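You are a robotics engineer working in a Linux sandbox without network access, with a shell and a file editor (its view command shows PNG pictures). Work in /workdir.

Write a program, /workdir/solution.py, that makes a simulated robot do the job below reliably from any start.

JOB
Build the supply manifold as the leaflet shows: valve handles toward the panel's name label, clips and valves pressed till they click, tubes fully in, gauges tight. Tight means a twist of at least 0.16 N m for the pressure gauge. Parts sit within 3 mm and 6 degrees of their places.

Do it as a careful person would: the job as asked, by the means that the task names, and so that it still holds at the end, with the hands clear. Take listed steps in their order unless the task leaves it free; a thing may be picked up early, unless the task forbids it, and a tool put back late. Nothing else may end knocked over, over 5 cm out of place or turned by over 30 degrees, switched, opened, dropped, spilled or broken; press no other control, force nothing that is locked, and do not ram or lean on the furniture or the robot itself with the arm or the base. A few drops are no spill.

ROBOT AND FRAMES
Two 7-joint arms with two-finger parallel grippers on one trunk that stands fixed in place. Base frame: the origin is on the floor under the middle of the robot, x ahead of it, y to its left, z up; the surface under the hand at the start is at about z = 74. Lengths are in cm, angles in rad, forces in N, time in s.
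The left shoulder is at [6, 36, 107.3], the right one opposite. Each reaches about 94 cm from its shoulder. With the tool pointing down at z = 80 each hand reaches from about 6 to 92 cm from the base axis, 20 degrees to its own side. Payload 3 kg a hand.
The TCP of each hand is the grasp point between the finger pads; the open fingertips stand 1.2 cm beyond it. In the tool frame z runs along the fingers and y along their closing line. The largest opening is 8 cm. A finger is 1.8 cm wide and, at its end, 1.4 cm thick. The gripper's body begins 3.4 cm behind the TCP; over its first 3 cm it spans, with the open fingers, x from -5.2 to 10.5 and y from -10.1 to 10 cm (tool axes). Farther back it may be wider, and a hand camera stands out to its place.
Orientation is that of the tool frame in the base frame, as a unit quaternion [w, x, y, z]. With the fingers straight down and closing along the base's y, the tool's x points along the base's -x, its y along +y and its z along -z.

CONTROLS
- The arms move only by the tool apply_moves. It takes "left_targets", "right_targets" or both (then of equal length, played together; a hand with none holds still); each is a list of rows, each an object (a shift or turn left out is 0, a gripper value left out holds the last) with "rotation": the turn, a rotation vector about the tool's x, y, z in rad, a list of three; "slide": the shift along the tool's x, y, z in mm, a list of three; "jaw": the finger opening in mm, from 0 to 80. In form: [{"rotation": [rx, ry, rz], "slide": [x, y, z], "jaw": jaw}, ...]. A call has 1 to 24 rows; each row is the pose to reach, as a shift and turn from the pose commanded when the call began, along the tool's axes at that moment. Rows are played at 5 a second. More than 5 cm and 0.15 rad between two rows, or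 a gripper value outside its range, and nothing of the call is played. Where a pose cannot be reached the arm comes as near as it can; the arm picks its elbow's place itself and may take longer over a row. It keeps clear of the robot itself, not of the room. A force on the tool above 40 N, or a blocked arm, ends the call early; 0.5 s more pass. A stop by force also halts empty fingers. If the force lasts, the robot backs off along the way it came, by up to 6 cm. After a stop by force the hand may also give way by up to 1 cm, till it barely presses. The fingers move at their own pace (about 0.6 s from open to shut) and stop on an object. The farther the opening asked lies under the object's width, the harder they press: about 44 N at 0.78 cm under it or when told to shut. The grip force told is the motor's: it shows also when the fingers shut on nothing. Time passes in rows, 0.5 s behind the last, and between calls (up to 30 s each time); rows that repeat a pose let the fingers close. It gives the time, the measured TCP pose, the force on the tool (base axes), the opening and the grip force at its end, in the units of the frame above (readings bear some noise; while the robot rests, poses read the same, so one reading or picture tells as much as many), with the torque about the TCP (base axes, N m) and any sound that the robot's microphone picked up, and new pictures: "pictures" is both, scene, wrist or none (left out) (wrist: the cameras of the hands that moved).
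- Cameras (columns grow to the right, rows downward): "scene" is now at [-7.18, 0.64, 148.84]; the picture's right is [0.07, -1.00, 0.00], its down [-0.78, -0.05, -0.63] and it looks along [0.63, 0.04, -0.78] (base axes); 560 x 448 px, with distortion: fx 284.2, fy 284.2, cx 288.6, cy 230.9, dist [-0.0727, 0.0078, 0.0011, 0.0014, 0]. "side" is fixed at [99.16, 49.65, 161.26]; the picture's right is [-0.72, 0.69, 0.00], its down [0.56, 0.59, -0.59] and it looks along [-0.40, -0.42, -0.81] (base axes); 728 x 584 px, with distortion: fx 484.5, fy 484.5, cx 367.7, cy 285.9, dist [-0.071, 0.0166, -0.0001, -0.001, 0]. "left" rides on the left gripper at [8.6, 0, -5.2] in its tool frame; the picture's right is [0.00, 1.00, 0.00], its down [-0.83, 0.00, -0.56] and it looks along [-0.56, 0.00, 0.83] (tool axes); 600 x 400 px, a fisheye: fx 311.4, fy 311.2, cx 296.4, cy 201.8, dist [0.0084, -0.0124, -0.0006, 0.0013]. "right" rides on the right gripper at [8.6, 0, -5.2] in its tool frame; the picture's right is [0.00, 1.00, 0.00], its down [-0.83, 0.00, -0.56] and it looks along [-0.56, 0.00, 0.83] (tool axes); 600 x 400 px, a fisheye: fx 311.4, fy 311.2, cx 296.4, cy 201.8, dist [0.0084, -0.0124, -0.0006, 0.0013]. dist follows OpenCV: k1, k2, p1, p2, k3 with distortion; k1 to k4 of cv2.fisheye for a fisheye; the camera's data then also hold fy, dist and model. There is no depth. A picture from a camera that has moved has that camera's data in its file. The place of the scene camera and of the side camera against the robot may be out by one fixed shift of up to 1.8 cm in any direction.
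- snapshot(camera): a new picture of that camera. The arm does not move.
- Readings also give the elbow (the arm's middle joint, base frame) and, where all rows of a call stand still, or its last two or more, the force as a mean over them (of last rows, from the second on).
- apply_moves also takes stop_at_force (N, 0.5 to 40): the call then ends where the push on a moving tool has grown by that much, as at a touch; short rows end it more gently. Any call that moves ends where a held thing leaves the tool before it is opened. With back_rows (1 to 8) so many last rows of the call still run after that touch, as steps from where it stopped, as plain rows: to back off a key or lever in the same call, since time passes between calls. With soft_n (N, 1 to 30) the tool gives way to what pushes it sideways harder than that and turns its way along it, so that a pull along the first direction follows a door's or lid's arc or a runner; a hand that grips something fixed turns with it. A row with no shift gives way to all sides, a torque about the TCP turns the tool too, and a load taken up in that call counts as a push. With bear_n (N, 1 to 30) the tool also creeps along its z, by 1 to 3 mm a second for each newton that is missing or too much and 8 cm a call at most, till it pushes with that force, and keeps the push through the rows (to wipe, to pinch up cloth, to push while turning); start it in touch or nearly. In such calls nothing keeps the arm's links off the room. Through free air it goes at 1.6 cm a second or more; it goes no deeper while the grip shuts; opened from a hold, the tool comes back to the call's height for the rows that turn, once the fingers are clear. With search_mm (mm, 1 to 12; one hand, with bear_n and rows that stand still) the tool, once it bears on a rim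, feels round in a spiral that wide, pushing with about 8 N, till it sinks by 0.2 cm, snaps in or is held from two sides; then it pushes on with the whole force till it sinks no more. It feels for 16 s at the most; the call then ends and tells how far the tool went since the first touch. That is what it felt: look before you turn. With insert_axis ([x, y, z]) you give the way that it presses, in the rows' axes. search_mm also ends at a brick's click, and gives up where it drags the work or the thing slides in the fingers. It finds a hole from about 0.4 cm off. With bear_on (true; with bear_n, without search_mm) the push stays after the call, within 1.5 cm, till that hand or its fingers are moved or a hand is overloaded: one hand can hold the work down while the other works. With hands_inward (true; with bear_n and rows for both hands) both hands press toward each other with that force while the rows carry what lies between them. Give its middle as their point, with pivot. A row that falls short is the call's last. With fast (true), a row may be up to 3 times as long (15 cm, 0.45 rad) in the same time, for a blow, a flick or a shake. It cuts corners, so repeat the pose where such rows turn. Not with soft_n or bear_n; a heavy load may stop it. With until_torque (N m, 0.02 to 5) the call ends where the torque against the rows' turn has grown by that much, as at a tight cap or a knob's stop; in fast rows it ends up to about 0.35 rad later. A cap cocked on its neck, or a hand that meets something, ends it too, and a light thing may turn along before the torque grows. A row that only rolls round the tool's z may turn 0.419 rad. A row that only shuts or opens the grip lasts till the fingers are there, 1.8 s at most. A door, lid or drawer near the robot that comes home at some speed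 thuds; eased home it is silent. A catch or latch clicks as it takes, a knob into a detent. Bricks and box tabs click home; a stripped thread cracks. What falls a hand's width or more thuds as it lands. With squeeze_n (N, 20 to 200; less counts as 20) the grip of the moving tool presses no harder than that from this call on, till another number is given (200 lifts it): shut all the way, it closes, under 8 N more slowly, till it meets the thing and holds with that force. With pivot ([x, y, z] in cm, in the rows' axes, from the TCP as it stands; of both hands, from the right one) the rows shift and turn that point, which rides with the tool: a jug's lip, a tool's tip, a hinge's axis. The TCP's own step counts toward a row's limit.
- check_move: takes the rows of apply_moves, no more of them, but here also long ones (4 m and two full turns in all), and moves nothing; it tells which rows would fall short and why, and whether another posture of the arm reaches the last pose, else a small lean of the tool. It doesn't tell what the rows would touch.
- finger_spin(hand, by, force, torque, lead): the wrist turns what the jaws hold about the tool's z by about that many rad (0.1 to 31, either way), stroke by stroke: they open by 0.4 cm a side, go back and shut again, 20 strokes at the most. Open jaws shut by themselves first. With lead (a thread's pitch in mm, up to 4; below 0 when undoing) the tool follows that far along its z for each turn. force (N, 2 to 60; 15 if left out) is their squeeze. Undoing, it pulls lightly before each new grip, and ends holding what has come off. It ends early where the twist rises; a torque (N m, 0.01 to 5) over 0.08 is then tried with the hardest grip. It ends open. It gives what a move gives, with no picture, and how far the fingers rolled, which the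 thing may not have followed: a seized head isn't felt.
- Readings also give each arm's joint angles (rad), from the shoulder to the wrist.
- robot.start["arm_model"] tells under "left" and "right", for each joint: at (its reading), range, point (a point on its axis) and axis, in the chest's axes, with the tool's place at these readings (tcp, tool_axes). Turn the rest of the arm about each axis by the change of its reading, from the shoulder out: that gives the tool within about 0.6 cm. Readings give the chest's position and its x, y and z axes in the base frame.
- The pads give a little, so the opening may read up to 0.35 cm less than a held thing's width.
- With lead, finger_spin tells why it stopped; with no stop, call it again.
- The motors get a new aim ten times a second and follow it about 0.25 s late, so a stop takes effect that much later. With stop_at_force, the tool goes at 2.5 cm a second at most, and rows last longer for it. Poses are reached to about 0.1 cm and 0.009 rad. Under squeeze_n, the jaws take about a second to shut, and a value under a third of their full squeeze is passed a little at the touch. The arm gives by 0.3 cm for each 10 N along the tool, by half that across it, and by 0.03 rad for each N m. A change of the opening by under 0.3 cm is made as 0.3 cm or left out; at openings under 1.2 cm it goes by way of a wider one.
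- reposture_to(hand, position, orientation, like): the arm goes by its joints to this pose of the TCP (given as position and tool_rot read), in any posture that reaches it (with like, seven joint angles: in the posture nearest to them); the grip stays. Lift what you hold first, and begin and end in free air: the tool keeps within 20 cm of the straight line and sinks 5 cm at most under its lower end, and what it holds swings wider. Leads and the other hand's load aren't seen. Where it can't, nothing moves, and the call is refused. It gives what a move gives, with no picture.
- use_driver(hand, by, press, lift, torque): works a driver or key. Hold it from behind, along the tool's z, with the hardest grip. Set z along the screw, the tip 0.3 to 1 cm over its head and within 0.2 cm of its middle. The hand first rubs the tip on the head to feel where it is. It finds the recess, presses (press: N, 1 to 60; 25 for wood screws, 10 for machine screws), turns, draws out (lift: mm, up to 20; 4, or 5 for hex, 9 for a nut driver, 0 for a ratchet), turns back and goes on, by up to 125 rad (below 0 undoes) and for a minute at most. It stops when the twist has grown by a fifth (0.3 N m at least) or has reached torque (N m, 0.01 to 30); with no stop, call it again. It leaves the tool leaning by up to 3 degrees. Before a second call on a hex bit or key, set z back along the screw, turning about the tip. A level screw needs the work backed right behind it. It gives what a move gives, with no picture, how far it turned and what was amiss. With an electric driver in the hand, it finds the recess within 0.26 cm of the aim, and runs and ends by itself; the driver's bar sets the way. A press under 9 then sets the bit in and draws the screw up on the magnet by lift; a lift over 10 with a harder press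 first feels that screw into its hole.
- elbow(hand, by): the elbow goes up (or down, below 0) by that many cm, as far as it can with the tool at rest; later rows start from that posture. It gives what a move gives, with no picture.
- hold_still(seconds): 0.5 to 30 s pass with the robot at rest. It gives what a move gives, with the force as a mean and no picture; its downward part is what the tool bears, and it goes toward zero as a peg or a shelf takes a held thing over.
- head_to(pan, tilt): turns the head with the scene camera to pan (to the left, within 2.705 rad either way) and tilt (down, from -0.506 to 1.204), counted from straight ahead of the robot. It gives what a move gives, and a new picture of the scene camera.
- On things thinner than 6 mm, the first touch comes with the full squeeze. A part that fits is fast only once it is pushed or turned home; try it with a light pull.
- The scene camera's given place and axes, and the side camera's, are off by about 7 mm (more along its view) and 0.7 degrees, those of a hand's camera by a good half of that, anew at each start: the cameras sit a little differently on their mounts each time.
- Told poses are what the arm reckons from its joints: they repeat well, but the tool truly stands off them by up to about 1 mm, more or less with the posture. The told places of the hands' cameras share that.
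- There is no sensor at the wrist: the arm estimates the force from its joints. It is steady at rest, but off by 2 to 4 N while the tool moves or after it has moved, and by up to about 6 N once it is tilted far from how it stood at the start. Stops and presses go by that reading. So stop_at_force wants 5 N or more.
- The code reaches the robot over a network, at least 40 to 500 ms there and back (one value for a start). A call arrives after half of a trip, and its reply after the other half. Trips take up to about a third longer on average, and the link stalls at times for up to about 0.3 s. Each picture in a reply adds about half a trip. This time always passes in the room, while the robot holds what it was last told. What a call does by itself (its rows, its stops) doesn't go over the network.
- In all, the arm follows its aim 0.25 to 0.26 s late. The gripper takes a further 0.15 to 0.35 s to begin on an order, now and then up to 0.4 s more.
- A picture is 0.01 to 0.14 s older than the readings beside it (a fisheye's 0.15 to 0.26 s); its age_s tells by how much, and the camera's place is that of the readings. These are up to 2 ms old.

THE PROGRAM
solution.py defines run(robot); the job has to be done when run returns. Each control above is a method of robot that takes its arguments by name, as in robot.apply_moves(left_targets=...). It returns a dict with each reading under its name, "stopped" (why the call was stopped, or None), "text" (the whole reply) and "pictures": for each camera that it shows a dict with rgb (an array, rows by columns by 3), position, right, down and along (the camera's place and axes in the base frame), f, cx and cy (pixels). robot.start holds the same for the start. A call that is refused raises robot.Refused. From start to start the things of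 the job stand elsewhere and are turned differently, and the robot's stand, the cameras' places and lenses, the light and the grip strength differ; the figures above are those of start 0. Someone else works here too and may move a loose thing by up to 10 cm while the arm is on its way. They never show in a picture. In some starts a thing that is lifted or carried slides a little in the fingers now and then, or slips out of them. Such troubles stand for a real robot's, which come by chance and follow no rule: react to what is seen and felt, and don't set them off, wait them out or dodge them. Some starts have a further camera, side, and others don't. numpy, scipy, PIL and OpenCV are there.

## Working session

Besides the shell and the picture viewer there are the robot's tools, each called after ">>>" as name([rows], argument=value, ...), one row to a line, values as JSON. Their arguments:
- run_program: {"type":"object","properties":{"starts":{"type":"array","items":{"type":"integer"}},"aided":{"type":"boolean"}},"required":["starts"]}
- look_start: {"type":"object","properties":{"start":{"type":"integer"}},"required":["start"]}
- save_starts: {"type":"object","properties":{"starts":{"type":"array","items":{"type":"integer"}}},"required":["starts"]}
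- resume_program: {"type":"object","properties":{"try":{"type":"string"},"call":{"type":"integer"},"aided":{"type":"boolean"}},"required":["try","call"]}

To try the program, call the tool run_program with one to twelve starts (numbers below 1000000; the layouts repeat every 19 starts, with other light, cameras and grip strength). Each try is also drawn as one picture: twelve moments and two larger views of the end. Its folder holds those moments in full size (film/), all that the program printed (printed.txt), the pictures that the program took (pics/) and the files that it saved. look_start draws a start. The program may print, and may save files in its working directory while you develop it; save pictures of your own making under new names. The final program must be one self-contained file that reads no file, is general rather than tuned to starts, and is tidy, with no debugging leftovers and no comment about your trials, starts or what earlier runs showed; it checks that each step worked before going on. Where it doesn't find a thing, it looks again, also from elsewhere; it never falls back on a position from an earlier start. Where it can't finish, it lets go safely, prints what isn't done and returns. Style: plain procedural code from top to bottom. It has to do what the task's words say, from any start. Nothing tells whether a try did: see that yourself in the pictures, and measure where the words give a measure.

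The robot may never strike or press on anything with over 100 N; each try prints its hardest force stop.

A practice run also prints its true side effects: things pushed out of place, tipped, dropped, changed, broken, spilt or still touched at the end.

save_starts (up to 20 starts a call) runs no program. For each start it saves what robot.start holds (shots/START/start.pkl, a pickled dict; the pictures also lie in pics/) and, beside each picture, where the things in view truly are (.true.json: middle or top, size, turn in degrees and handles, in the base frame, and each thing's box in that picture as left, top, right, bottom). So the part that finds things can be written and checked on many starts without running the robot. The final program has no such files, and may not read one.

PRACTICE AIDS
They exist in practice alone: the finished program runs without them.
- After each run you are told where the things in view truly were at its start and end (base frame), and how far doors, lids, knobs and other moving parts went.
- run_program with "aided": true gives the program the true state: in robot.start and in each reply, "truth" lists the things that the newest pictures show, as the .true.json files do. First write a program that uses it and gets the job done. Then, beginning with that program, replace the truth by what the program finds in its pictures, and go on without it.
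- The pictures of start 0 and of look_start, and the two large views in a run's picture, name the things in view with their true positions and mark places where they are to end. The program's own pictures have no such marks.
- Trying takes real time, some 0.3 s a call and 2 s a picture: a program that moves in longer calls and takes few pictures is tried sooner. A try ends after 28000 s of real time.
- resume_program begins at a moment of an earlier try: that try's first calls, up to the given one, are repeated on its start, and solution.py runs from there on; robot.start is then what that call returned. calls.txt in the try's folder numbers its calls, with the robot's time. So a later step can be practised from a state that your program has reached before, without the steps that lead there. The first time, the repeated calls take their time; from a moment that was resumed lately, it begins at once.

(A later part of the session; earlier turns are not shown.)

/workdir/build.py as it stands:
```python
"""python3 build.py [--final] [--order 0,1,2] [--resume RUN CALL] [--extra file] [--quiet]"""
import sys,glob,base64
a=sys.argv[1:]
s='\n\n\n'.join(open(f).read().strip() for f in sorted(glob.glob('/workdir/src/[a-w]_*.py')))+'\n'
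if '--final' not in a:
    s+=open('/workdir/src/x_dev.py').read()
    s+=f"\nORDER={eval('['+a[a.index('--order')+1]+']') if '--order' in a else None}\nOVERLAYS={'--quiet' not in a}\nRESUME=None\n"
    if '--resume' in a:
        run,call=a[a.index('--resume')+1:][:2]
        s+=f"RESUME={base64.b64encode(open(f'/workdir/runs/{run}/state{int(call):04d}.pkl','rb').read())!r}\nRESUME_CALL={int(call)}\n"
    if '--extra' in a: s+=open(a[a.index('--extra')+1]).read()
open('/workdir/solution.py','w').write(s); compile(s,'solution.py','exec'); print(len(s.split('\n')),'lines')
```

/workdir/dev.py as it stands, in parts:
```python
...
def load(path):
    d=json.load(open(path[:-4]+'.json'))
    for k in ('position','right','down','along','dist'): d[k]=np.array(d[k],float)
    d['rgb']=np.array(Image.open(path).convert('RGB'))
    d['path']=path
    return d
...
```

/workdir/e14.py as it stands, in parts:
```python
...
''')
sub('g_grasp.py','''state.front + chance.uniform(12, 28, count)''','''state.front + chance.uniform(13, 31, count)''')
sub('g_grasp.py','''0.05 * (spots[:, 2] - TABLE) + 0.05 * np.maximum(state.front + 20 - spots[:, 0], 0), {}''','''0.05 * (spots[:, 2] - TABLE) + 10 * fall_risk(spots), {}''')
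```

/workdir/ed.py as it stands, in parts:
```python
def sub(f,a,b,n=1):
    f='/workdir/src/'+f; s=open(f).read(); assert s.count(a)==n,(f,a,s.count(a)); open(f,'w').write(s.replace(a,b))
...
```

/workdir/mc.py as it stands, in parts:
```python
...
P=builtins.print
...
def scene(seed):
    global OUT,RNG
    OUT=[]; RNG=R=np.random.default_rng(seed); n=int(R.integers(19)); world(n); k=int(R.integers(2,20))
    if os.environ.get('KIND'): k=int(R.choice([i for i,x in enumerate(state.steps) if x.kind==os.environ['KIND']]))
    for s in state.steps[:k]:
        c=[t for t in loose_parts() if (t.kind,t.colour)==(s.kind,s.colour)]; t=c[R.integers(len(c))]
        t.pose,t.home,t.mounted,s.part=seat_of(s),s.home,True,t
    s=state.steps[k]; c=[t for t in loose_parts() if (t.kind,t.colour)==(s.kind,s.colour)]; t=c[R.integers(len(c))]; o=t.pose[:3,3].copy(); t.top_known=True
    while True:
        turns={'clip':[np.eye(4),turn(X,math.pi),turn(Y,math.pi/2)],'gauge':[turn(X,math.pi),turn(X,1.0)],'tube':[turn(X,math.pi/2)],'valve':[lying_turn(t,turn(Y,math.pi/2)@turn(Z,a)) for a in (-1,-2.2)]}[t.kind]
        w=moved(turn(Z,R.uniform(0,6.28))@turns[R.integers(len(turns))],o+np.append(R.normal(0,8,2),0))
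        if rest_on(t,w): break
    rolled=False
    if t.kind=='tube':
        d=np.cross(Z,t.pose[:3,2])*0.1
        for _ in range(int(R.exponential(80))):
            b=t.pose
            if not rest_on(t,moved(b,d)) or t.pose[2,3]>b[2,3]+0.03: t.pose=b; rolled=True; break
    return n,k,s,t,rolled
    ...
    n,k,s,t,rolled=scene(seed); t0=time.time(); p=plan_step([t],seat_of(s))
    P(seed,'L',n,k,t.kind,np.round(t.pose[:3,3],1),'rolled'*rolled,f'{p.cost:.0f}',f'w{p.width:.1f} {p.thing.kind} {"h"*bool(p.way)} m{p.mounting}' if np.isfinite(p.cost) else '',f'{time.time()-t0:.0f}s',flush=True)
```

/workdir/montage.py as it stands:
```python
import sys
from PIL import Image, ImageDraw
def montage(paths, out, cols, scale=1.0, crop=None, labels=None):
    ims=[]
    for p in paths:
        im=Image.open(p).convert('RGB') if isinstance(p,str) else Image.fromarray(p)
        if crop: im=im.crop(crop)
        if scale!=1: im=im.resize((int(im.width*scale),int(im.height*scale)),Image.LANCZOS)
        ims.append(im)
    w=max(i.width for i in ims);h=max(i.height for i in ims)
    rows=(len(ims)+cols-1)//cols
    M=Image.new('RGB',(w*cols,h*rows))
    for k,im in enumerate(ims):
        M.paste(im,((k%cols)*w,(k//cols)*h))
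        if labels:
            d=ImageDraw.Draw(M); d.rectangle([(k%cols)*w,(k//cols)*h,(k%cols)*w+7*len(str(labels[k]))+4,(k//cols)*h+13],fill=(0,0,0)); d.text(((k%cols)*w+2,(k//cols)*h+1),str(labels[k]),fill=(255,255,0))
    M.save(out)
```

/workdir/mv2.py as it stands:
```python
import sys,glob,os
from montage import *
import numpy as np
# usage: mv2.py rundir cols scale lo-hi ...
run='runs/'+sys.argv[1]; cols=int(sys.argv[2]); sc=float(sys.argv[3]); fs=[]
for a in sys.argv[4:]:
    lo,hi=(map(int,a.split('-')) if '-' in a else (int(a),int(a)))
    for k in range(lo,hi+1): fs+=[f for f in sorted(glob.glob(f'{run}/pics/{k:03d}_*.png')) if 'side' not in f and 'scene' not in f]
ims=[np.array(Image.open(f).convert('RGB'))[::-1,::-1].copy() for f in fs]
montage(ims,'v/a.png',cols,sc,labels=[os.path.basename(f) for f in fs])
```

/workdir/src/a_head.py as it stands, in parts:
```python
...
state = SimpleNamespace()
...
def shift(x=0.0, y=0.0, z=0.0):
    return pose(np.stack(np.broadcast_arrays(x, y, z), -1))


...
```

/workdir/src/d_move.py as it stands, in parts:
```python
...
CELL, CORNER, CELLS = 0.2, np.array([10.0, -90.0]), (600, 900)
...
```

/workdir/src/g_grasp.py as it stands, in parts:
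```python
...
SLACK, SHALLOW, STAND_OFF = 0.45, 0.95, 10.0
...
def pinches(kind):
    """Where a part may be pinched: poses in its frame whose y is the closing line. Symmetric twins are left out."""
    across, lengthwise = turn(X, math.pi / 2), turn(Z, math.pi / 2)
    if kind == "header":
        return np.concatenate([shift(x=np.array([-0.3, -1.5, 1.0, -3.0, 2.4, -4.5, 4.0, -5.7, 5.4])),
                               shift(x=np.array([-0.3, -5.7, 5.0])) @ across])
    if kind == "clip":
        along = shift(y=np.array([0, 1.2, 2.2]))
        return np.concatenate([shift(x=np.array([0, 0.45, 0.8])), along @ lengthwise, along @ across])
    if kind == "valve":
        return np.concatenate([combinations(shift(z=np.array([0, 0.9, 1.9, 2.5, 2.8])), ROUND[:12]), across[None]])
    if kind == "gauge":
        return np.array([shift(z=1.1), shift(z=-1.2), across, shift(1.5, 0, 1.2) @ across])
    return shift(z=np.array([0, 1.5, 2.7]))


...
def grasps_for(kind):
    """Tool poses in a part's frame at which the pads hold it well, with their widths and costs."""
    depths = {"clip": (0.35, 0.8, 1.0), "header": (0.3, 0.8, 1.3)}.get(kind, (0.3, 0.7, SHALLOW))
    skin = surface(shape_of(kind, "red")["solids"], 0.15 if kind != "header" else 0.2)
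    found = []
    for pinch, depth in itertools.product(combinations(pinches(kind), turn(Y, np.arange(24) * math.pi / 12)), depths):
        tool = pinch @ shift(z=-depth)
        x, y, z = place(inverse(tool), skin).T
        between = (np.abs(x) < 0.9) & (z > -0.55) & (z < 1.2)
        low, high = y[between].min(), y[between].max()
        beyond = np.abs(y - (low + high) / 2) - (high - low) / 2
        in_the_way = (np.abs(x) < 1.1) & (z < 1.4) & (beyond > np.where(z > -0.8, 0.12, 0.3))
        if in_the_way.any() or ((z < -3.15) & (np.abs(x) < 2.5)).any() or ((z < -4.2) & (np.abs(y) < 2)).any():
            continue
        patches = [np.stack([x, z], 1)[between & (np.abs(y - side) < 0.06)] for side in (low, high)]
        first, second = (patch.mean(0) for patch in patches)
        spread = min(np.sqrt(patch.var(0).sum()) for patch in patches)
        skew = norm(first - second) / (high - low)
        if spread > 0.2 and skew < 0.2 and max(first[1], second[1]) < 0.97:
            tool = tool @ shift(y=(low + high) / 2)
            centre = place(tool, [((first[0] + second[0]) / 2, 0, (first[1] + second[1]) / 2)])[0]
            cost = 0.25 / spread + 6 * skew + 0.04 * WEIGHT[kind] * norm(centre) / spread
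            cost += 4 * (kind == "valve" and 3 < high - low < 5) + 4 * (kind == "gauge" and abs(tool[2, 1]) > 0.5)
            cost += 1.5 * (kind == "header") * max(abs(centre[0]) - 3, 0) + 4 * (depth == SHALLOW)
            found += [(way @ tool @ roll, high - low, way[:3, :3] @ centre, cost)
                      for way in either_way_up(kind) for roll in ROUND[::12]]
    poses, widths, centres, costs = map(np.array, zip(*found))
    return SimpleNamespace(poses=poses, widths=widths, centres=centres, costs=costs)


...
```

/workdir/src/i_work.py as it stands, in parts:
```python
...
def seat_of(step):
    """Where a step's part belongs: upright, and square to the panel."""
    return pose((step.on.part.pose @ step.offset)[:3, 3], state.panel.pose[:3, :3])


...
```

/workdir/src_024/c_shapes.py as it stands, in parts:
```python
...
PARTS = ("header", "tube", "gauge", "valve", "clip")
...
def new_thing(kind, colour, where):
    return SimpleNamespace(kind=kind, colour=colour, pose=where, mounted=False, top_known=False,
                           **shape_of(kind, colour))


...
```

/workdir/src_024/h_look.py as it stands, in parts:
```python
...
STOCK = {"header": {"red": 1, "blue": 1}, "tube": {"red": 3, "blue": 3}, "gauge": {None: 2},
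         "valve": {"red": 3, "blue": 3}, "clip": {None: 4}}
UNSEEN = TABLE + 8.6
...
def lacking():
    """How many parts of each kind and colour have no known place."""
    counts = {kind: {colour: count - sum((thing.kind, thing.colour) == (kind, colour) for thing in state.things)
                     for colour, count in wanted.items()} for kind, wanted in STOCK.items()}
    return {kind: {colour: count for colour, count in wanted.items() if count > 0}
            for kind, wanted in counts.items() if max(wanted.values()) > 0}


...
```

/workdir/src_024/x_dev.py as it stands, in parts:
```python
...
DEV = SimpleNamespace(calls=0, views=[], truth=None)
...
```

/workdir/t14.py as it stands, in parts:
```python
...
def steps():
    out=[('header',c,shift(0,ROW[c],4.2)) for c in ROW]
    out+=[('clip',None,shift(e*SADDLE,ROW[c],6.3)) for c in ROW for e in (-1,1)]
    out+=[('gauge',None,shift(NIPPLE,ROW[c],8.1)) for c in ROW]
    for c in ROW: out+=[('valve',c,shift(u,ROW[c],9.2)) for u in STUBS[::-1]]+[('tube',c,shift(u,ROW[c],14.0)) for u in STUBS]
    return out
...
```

```bash
cd /workdir; export OMP_NUM_THREADS=1 OPENBLAS_NUM_THREADS=1
python3 - <<'E'
s=open('mc.py').read()
s=s.replace("k=int(R.integers(2,20))\n","k=int(R.integers(2,20))\n    if os.environ.get('KIND'): k=int(R.choice([i for i,x in enumerate(state.steps) if x.kind==os.environ['KIND']]))\n")
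s=s.replace("f'{p.cost:.0f}',","f'{p.cost:.0f}',f'w{p.width:.1f} {p.thing.kind} {\"h\"*bool(p.way)} m{p.mounting}' if np.isfinite(p.cost) else '',")
open('mc.py','w').write(s)
E
(KIND=tube python3 mc.py 1000 60 > a.txt 2>&1 & KIND=tube python3 mc.py 1060 60 > b.txt 2>&1; wait); cat a.txt b.txt > mc_tube_base.txt; wc -l mc_tube_base.txt; grep -c rolled mc_tube_base.txt; grep inf mc_tube_base.txt
```

```text
120 mc_tube_base.txt
87
1061 L 18 11 tube [42.2 27.1 74.8] rolled inf  2s
1074 L 9 17 tube [ 69.4 -31.1  75.6] rolled inf  2s
1115 L 0 18 tube [ 59.3 -19.6  74.8] rolled inf  1s
```

```bash
cd /workdir; export OMP_NUM_THREADS=1 OPENBLAS_NUM_THREADS=1; cat > e16.py <<'E'
from ed import *
sub('g_grasp.py','''    return shift(z=np.array([0, 1.5, 2.7]))
''','''    return np.concatenate([shift(z=np.array([0, 1.5, 2.7])), shift(x=np.array([0.45])) @ across])
''')
sub('g_grasp.py',"+ 4 * (depth == SHALLOW)","+ 4 * (depth == SHALLOW) + 6 * (high - low > 7)")
E
python3 e16.py; cat > t45.py <<'E'
import os; os.environ['NOTOUR']='1'
exec(open('/workdir/mock.py').read().split("if __name__")[0])
g=grasps_for('tube'); P=builtins.print
P(len(g.poses),(g.widths>7).sum(),np.round(g.costs[g.widths>7].min(),1),np.round(g.costs[g.widths<7].min(),1))
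for k in PARTS: P(k,len(grasps_for(k).poses),np.unique(np.round(grasps_for(k).widths,1)))
E
python3 t45.py; KIND=tube python3 mc.py x 1061 1074 1115; awk '$(NF-4)>12' mc_tube_base.txt | head -30
```

```text
968 288 6.4 0.4
header 244 [2.9]
tube 968 [1.6 7.5]
gauge 470 [2.1 4.2 4.4]
valve 8072 [2.6 2.7 2.8 3.9 4.  5.9]
clip 2356 [1.2 1.8 5.8]
1061 L 18 11 tube [42.2 27.1 74.8] rolled 17 w7.5 tube  mFalse 41s
1074 L 9 17 tube [ 69.4 -31.1  75.6] rolled 16 w7.5 tube  mFalse 45s
1115 L 0 18 tube [ 59.3 -19.6  74.8] rolled 17 w7.5 tube  mFalse 35s
1002 L 11 13 tube [40.3 15.4 74.8] rolled 10 w1.6 tube h mTrue 5s
1003 L 5 12 tube [59.8 51.1 75.7] rolled 6 w1.6 tube h mTrue 2s
1004 L 13 13 tube [55.3 36.4 75.7] rolled 8 w1.6 tube h mTrue 1s
1005 L 8 11 tube [51.7 14.  75.7] rolled 6 w1.6 tube h mTrue 2s
1006 L 9 13 tube [61.3  9.  75.6] rolled 15 w1.6 tube  mTrue 28s
1007 L 1 19 tube [ 64.  -19.4  74.8] rolled 5 w1.6 tube h mTrue 1s
1009 L 13 18 tube [ 53.7 -18.6  75.6]  5 w1.6 tube h mTrue 2s
1010 L 13 19 tube [ 58.2 -41.5  75.6] rolled 5 w1.6 tube h mTrue 1s
1011 L 5 17 tube [ 66.2 -24.3  75.6] rolled 9 w1.6 tube h mTrue 5s
1012 L 14 13 tube [70.6 19.3 75.7] rolled 5 w1.6 tube h mTrue 2s
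1013 L 2 18 tube [ 47.  -41.4  75.7] rolled 7 w1.6 tube h mTrue 1s
1014 L 11 11 tube [68.9 34.2 75.7]  5 w1.6 tube h mTrue 2s
1015 L 10 11 tube [50.  24.2 75.6]  6 w1.6 tube h mTrue 2s
1016 L 12 11 tube [59.6 39.2 75.7] rolled 10 w1.6 tube h mTrue 27s
1017 L 18 18 tube [ 65.3 -31.4  75.6] rolled 7 w1.6 tube h mTrue 2s
1018 L 16 19 tube [ 50.6 -12.9  75.6] rolled 5 w1.6 tube h mTrue 2s
1019 L 6 18 tube [ 47.1 -16.5  75.6]  5 w1.6 tube h mTrue 1s
1020 L 16 18 tube [ 73.9 -33.4  75.7]  5 w1.6 tube h mTrue 2s
1022 L 16 19 tube [ 57.1 -24.8  75.7] rolled 5 w1.6 tube h mTrue 2s
1024 L 10 13 tube [44.7 20.1 75.6]  5 w1.6 tube h mTrue 2s
1025 L 13 13 tube [64.5 41.  75.7] rolled 5 w1.6 tube h mTrue 2s
1026 L 11 12 tube [56.1 36.3 75.7] rolled 6 w1.6 tube h mTrue 2s
1027 L 11 17 tube [ 42.2 -42.6  75.7] rolled 5 w1.6 tube h mTrue 2s
1028 L 11 19 tube [ 42.  -32.5  75.7] rolled 6 w1.6 tube h mTrue 2s
1029 L 10 11 tube [52.  23.8 75.7] rolled 6 w1.6 tube h mTrue 2s
1030 L 7 11 tube [59.4 12.8 75.6]  5 w1.6 tube h mTrue 2s
1031 L 17 18 tube [ 45.4 -25.3  75.6] rolled 5 w1.6 tube h mTrue 2s
1033 L 11 12 tube [64.2 27.3 75.7]  5 w1.6 tube h mTrue 2s
1035 L 3 19 tube [ 49.3 -15.7  75.6] rolled 6 w1.6 tube h mTrue 2s
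1036 L 7 11 tube [56.4 24.2 75.7] rolled 6 w1.6 tube h mTrue 3s
```

>>> save_starts(starts=[515])

```text
shots/515: start.pkl, pics/000_scene.true.json, pics/000_right.true.json, pics/000_left.true.json, pics/000_side.true.json
```

```bash
cd /workdir; sed -n 628,633p runs/024_start515/calls.txt; cat src/f_find.py | sed -n 225,306p
```

```text
628 1246.9 s snapshot
629 1249.3 s apply_moves
630 1251.3 s apply_moves
631 1252.3 s apply_moves
632 1252.3 s snapshot
633 1256.5 s apply_moves
def on_peg(thing):
    upright = thing.kind in ("valve", "tube", "gauge") and abs(thing.pose[2, 2]) > 0.95
    return upright and any(norm(peg - thing.pose[:2, 3]) < 0.6 for peg in state.pegs)


def floor_map():
    """The height of what the parts lie on."""
    return height_map([thing for thing in state.things if thing.kind in PARTS and not thing.mounted])


def mark_pegs():
    """Enters the boards' pegs in the ground; the parts that stand on them tell which way round a board lies."""
    tubes = [thing.pose[:2, 3] for thing in state.things if thing.kind == "tube"]
    for board in (thing for thing in state.things if thing.kind == "board" and tubes):
        ways = [place(board.pose, PEGS * [across, along, 1])[:, :2] for across in (1, -1) for along in (1, -1)]
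        state.pegs += list(max(ways, key=lambda pegs: (cdist(pegs, tubes) < 0.8).sum()))
    for peg in state.pegs:
        points = surface(np.array([rod((*peg, TABLE + BOARD), 0.65, 2 * PEG)], SOLID), CELL / 2)
        np.maximum.at(state.ground, cells_of(points), points[:, 2].astype(np.float32))


def settle(views, thing, reaches):
    """Fits one thing to the views and notes how well they bear it out."""
    views = best_views(views, thing, 8)
    nudges = [view.nudge for view in views]
    flat = [flat_prior(thing)] if thing.kind in ("panel", "board") else []
    thing.support, thing.border = support(refine(views, [thing], neighbours(thing), reaches, flat))
    for view, nudge in zip(views, nudges):
        view.nudge = nudge


def occupied(volume):
    """The voxels that known things fill."""
    taken = np.zeros(volume.seen.shape, bool)
    for thing in state.things:
        cells = np.rint((place(thing.pose, thing.dense) - volume.corner) / VOXEL).astype(int)
        taken[tuple(cells[((cells >= 0) & (cells < taken.shape)).all(1)].T)] = True
    return ndimage.binary_fill_holes(ndimage.binary_dilation(taken)) | cloth(volume)[..., None]


def cloth(volume):
    """Where the red rag lies: red that is broader than any part."""
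    red = (volume.shares[COLOURS.index("red"), :, :, 1:6].mean(2) > 0.4).astype(np.uint8)
    return cv2.dilate(cv2.erode(cv2.morphologyEx(red, cv2.MORPH_CLOSE, disc(2)), disc(8)), disc(15)) > 0


def mark_cloth(volume):
    spots = volume.corner[:2] + VOXEL * np.argwhere(cloth(volume))
    covered = np.zeros(CELLS, np.uint8)
    covered[cells_of(spots)] = 1
    state.ground = np.maximum(state.ground, cv2.dilate(covered, disc(2)) * np.float32(TABLE + 5))


def find(volume, views, kind, wanted, hints=()):
    """Adds things of a kind to the known things: at most `wanted` of each colour. `hints` are poses to try first."""
    reaches = (7, 5, 3, 3, 2) if kind in PARTS else (14, 10, 7, 4, 3)
    taken, tried = occupied(volume), []
    for colour, count in wanted.items():
        offered = guesses(volume, kind, colour, taken) if kind in PARTS else flat_guesses(volume, kind)
        for where, score in itertools.chain(((hint, 0.3) for hint in hints), itertools.islice(offered, 12 + 8 * count)):
            sure = pick_apart([thing for thing in tried if thing.support > SURE and thing.colour == colour], wanted)
            if len(sure) == count and score < 0.85 * min(other.score for other in sure):
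                break
            thing = new_thing(kind, colour, where)
            settle(views, thing, reaches)
            thing.score = score
            if kind in REVERSIBLE and thing.pose[2, 2] < 0:
                thing.pose = thing.pose @ FLIP
            solid = [other for other in state.things if not perched(thing, other)]
            if thing.support > LIKELY and all(overlap(thing, other) < 0.5 for other in solid):
                tried.append(thing)
    state.things += pick_apart(tried, wanted)


def pick_apart(things, wanted):
    """The best borne out of the things that do not claim the same place."""
    kept = []
    for thing in sorted(things, key=lambda thing: -thing.support - 0.3 * thing.score):
        if (sum(other.colour == thing.colour for other in kept) < wanted[thing.colour]
                and all(overlap(thing, other) < 0.4 for other in kept)):
            kept.append(thing)
    return kept
```

```bash
cd /workdir; export OMP_NUM_THREADS=1; python3 - <<'E'
import pickle
st=pickle.load(open('shots/515/start.pkl','rb'))
keep={k:st[k] for k in ('arm_model','chest position','chest axes')}
import numpy as np
def plain(v): return {k:plain(x) for k,x in v.items()} if isinstance(v,dict) else np.asarray(v).tolist()
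open('x2.py','w').write(f'''
KEEP={plain(keep)!r}
PANEL_AT,DONE=np.array([56.6,-6.7]),13
_begin=begin
def begin(robot):
    for k,v in KEEP.items(): robot.start.setdefault(k,v)
    _begin(robot); hump()
def hump():
    xs,ys=CORNER[:,None,None]+CELL*np.indices(CELLS)
    state.ground=np.maximum(state.ground,np.float32(92*((np.abs(xs-PANEL_AT[0])<9)&(np.abs(ys-PANEL_AT[1])<15))))
_lay=lay_ground
def lay_ground(level,doubt):
    _lay(level,doubt)
    if level==UNSEEN: hump()
_cloth,_steps,_find=mark_cloth,leaflet_steps,find
def mark_cloth(volume):
    _cloth(volume); DEV.steps=_steps()
    for s in DEV.steps[:DONE]:
        t=new_thing(s.kind,s.colour,seat_of(s)); t.home,t.mounted,t.support,s.part=s.home,True,1,t; state.things.append(t)
def leaflet_steps(): return DEV.steps
def find(volume,views,kind,wanted,hints=()):
    wanted=lacking().get(kind) if kind in STOCK else wanted
    if wanted: _find(volume,views,kind,wanted,hints)
''')
E
python3 build.py --quiet --order 13 --extra x2.py
```

```text
2671 lines
```

>>> resume_program(try="024_start515", call=631, aided=true)

```text
start 515: the program ran to its end; ended at 1478 s after 129 calls; force stops 0; side effects: none; picture: runs/026_start515/film.png
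truly, at the start (base frame, cm): manifold panel middle [56.6, -6.7, 77.4], turned -87.0 degrees; red ended header middle [55.9, 40.4, 77.0], turned 176.0 degrees; red tube middle [41.0, 21.6, 78.6], turned -89.0 degrees; red tube middle [48.0, 21.7, 78.6], turned -89.0 degrees; red tube middle [55.0, 21.8, 78.6], turned -89.0 degrees; blue ended header middle [52.1, -46.5, 77.5], turned 1.0 degrees; blue tube middle [41.4, -33.8, 78.6], turned -89.0 degrees; blue tube middle [48.4, -33.7, 78.6], turned -89.0 degrees; blue tube middle [55.4, -33.6, 78.6], turned -89.0 degrees; red handled valve middle [36.1, 26.4, 75.8], turned -165.0 degrees; red handled valve middle [58.6, 20.0, 76.1], turned 88.0 degrees; red handled valve middle [55.1, 30.6, 76.1], turned -159.0 degrees; pressure gauge middle [66.0, 19.6, 77.0], turned 115.0 degrees; bracket clip middle [41.0, 14.3, 75.5], turned -120.0 degrees; bracket clip middle [60.2, 14.4, 75.5], turned 85.0 degrees; blue handled valve middle [40.7, -23.0, 75.2], turned 99.0 degrees
truly, at the end (base frame, cm): manifold panel middle [56.6, -6.7, 77.4], turned -87.0 degrees; red ended header middle [61.6, -6.5, 79.4], turned -87.0 degrees; red tube middle [61.1, 1.8, 88.0], turned -29.0 degrees; red tube middle [61.4, -3.6, 88.0], turned 151.0 degrees; red tube middle [61.8, -8.9, 88.0], turned 145.0 degrees; blue ended header middle [52.8, -6.9, 79.5], turned -87.0 degrees; blue tube middle [41.4, -33.8, 78.6], turned -89.0 degrees; blue tube middle [48.4, -33.7, 78.6], turned -89.0 degrees; blue tube middle [55.4, -33.6, 78.6], turned -89.0 degrees; red handled valve middle [60.8, -3.6, 83.3], turned -87.0 degrees; red handled valve middle [60.5, 1.8, 83.3], turned -87.0 degrees; red handled valve middle [61.1, -9.0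, 83.3], turned -86.0 degrees; pressure gauge middle [53.2, -14.8, 82.3], turned 16.0 degrees; bracket clip middle [62.3, -18.7, 80.4], turned -87.0 degrees; bracket clip middle [61.0, 5.7, 80.4], turned 93.0 degrees; blue handled valve middle [40.7, -23.0, 75.2], turned 99.0 degrees
Not mounted: blue valve, blue valve, blue valve, blue tube, blue tube, blue tube
clock 1478.3 cpu 63 MB 364
```

```bash
cd /workdir; python3 build.py --final; grep -v '^  #' runs/026_start515/log.txt | grep -v '^   ' | cut -c1-250 | head -40
```

```text
2529 lines
survey: cpu 23 lacking {}
 mounts ['[0.02 0.04 1.21] r[-0.2  0.2  0.8]', '[-0.11 -0.13  0.4 ] r[-0.1 -0.4 -0.3]', '[0. 0. 0.] r[0. 0. 0.]']
== checkpoint 71
plan_step: 35.0s cost 16.6 tube at [46.56 11.26 74.81] r[ 65.9 -74.3 -74.4] left w7.50 grasp [-0.67  0.92  0.  ] r[87.8 23.5 23.5] lean 30 way None mounting False goal [53.5  20.   75.76] r[72.4 64.2 64.1]
astray: t0.90/47 | [ 0.01  0.21 -0.04] r[-0.  -0.   0.2]
astray: t0.99/78 | [-0.01 -0.03  0.06] r[0.  0.1 0.1]
fit_held: tube sup 0.98 moved in tool [-0.    0.01  0.02] r[-0.6 -0.  -0.5] now [46.55 11.43 78.79] r[ 65.7 -73.3 -74.5] T[err [-0.11  0.07 -0.06] dyaw 1 tilt 89/90 z 78.8]
leave_edge: 16 from edge, went [0. 0. 0.]
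pick: DONE
fit_held: tube sup 0.98 moved in tool [ 0.14 -0.07  0.02] r[0.2 0.4 0.3] now [53.46 20.07 79.79] r[72.7 63.3 64.4] T[err [-0.01 -0.03 -0.1 ] dyaw 1 tilt 90/90 z 79.7]
astray: t0.97/78 | [-0.12 -0.63 -0.05] r[-0.  -0.3 -0.2]
set_down: DONE
== checkpoint 88
plan_step: 2.1s cost 5.3 tube at [53.45 19.33 75.76] r[72.2 64.1 64.2] left w1.58 grasp [ 0.    0.68 -1.32] r[ 80.2  80.2 -61.5] lean 15 way ('[0. 0. 3.] r[-178.5   23.5    0. ]', 2.0) mounting True goal [61.01  1.98 88.03] r[ -0.    0.  -86.9]
astray: t0.93/47 | [ 0.04 -0.02 -0.01] r[ 0.   0.3 -0.2]
astray: t0.97/76 | [0.03 0.01 0.02] r[0. 0. 0.]
fit_held: tube sup 0.94 moved in tool [0.05 0.01 0.05] r[-0.1  0.5 -0. ] now [53.52 19.38 79.76] r[72.5 64.4 64.3] T[err [ 0.01  0.08 -0.06] dyaw 0 tilt 90/90 z 79.7]
leave_edge: 23 from edge, went [0. 0. 0.]
pick: DONE
handover left [ 57.64 -13.76  94.99] r[48.9 20.8 32.6] take [ 0. -0.  3.] r[-109.6  142.8    0. ] 1.578576366603397 2.0243595
fit_held: tube sup 0.85 moved in tool [-0.01 -0.04  0.02] r[ 0.4 -0.2  0. ] now [ 57.65 -13.83  94.88] r[49.  21.1 32.3] T[err [ 0.05 -0.01 -0.11] dyaw 1 tilt 53/53 z 94.8]
fit_held: tube sup 0.79 moved in tool [-0.    0.04  0.03] r[ 0.1 -0.3 -0. ] now [ 57.59 -13.83  94.87] r[49.4 20.7 32. ] T[err [-0.1  -0.01  0.  ] dyaw 1 tilt 53/53 z 94.8]
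hand_over: DONE
fit_panel: sup 0.87/131 moved [ 0.08  0.05 -0.14] r[0.  0.1 0.1]
astray: v0.68/48 | [-0.04 -0.01  0.16] r[ 0.5  0.5 -0.5]
fit_held: tube sup 0.96 moved in tool [ 0.05 -0.02 -0.09] r[-0.1  0.5  0. ] now [60.94  1.98 92.97] r[ -0.7   0.1 -86.6] T[err [-0.08  0.02 -0.07] dyaw -59 tilt 1/1 z 92.9]
fit_panel: sup 0.87/104 moved [-0.03 -0.    0.  ] r[0. 0. 0.]
astray: v0.58/61 | [-0.01 -0.01 -0.  ] r[ 0.1  0.1 -0. ]
fit_held: tube sup 0.94 moved in tool [-0.04 -0.    0.01] r[ 0.1  0.2 -0. ] now [61.07  1.8  90.43] r[ -0.5  -0.3 -87.1] T[err [-0.05  0.09 -0.03] dyaw -58 tilt 1/0 z 90.4]
line_up: DONE
fit_held: tube sup 0.94 moved in tool [0.03 0.01 0.  ] r[-0.1  0.4  0. ] now [61.08  1.8  87.99] r[ -0.2  -0.1 -86.8] T[err [0.02 0.02 0.01] dyaw -58 tilt 0/0 z 88.0]
fit_panel: sup 0.88/129 moved [ 0.01 -0.   -0.  ] r[-0. -0. -0.]
sits_on_seat: True sup 0.97/53 off [ 0.06  0.04 -0.01] r[ 0.1 -0.2 -0.1] T[err [-0.03 -0.01  0.05] dyaw -58 tilt 0/0 z 88.0] panel T[err [ 0.05 -0.06  0.03] dyaw 0 tilt 0/0 z 77.4]
mount: DONE tube off seat [0. 0. 0.] r[0. 0. 0.] in panel [-8.35  4.85 13.97] r[0. 0. 0.] t=1472.5
```

```bash
cd /workdir; cp -r src src_027; python3 build.py --quiet
```

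```text
2648 lines
```

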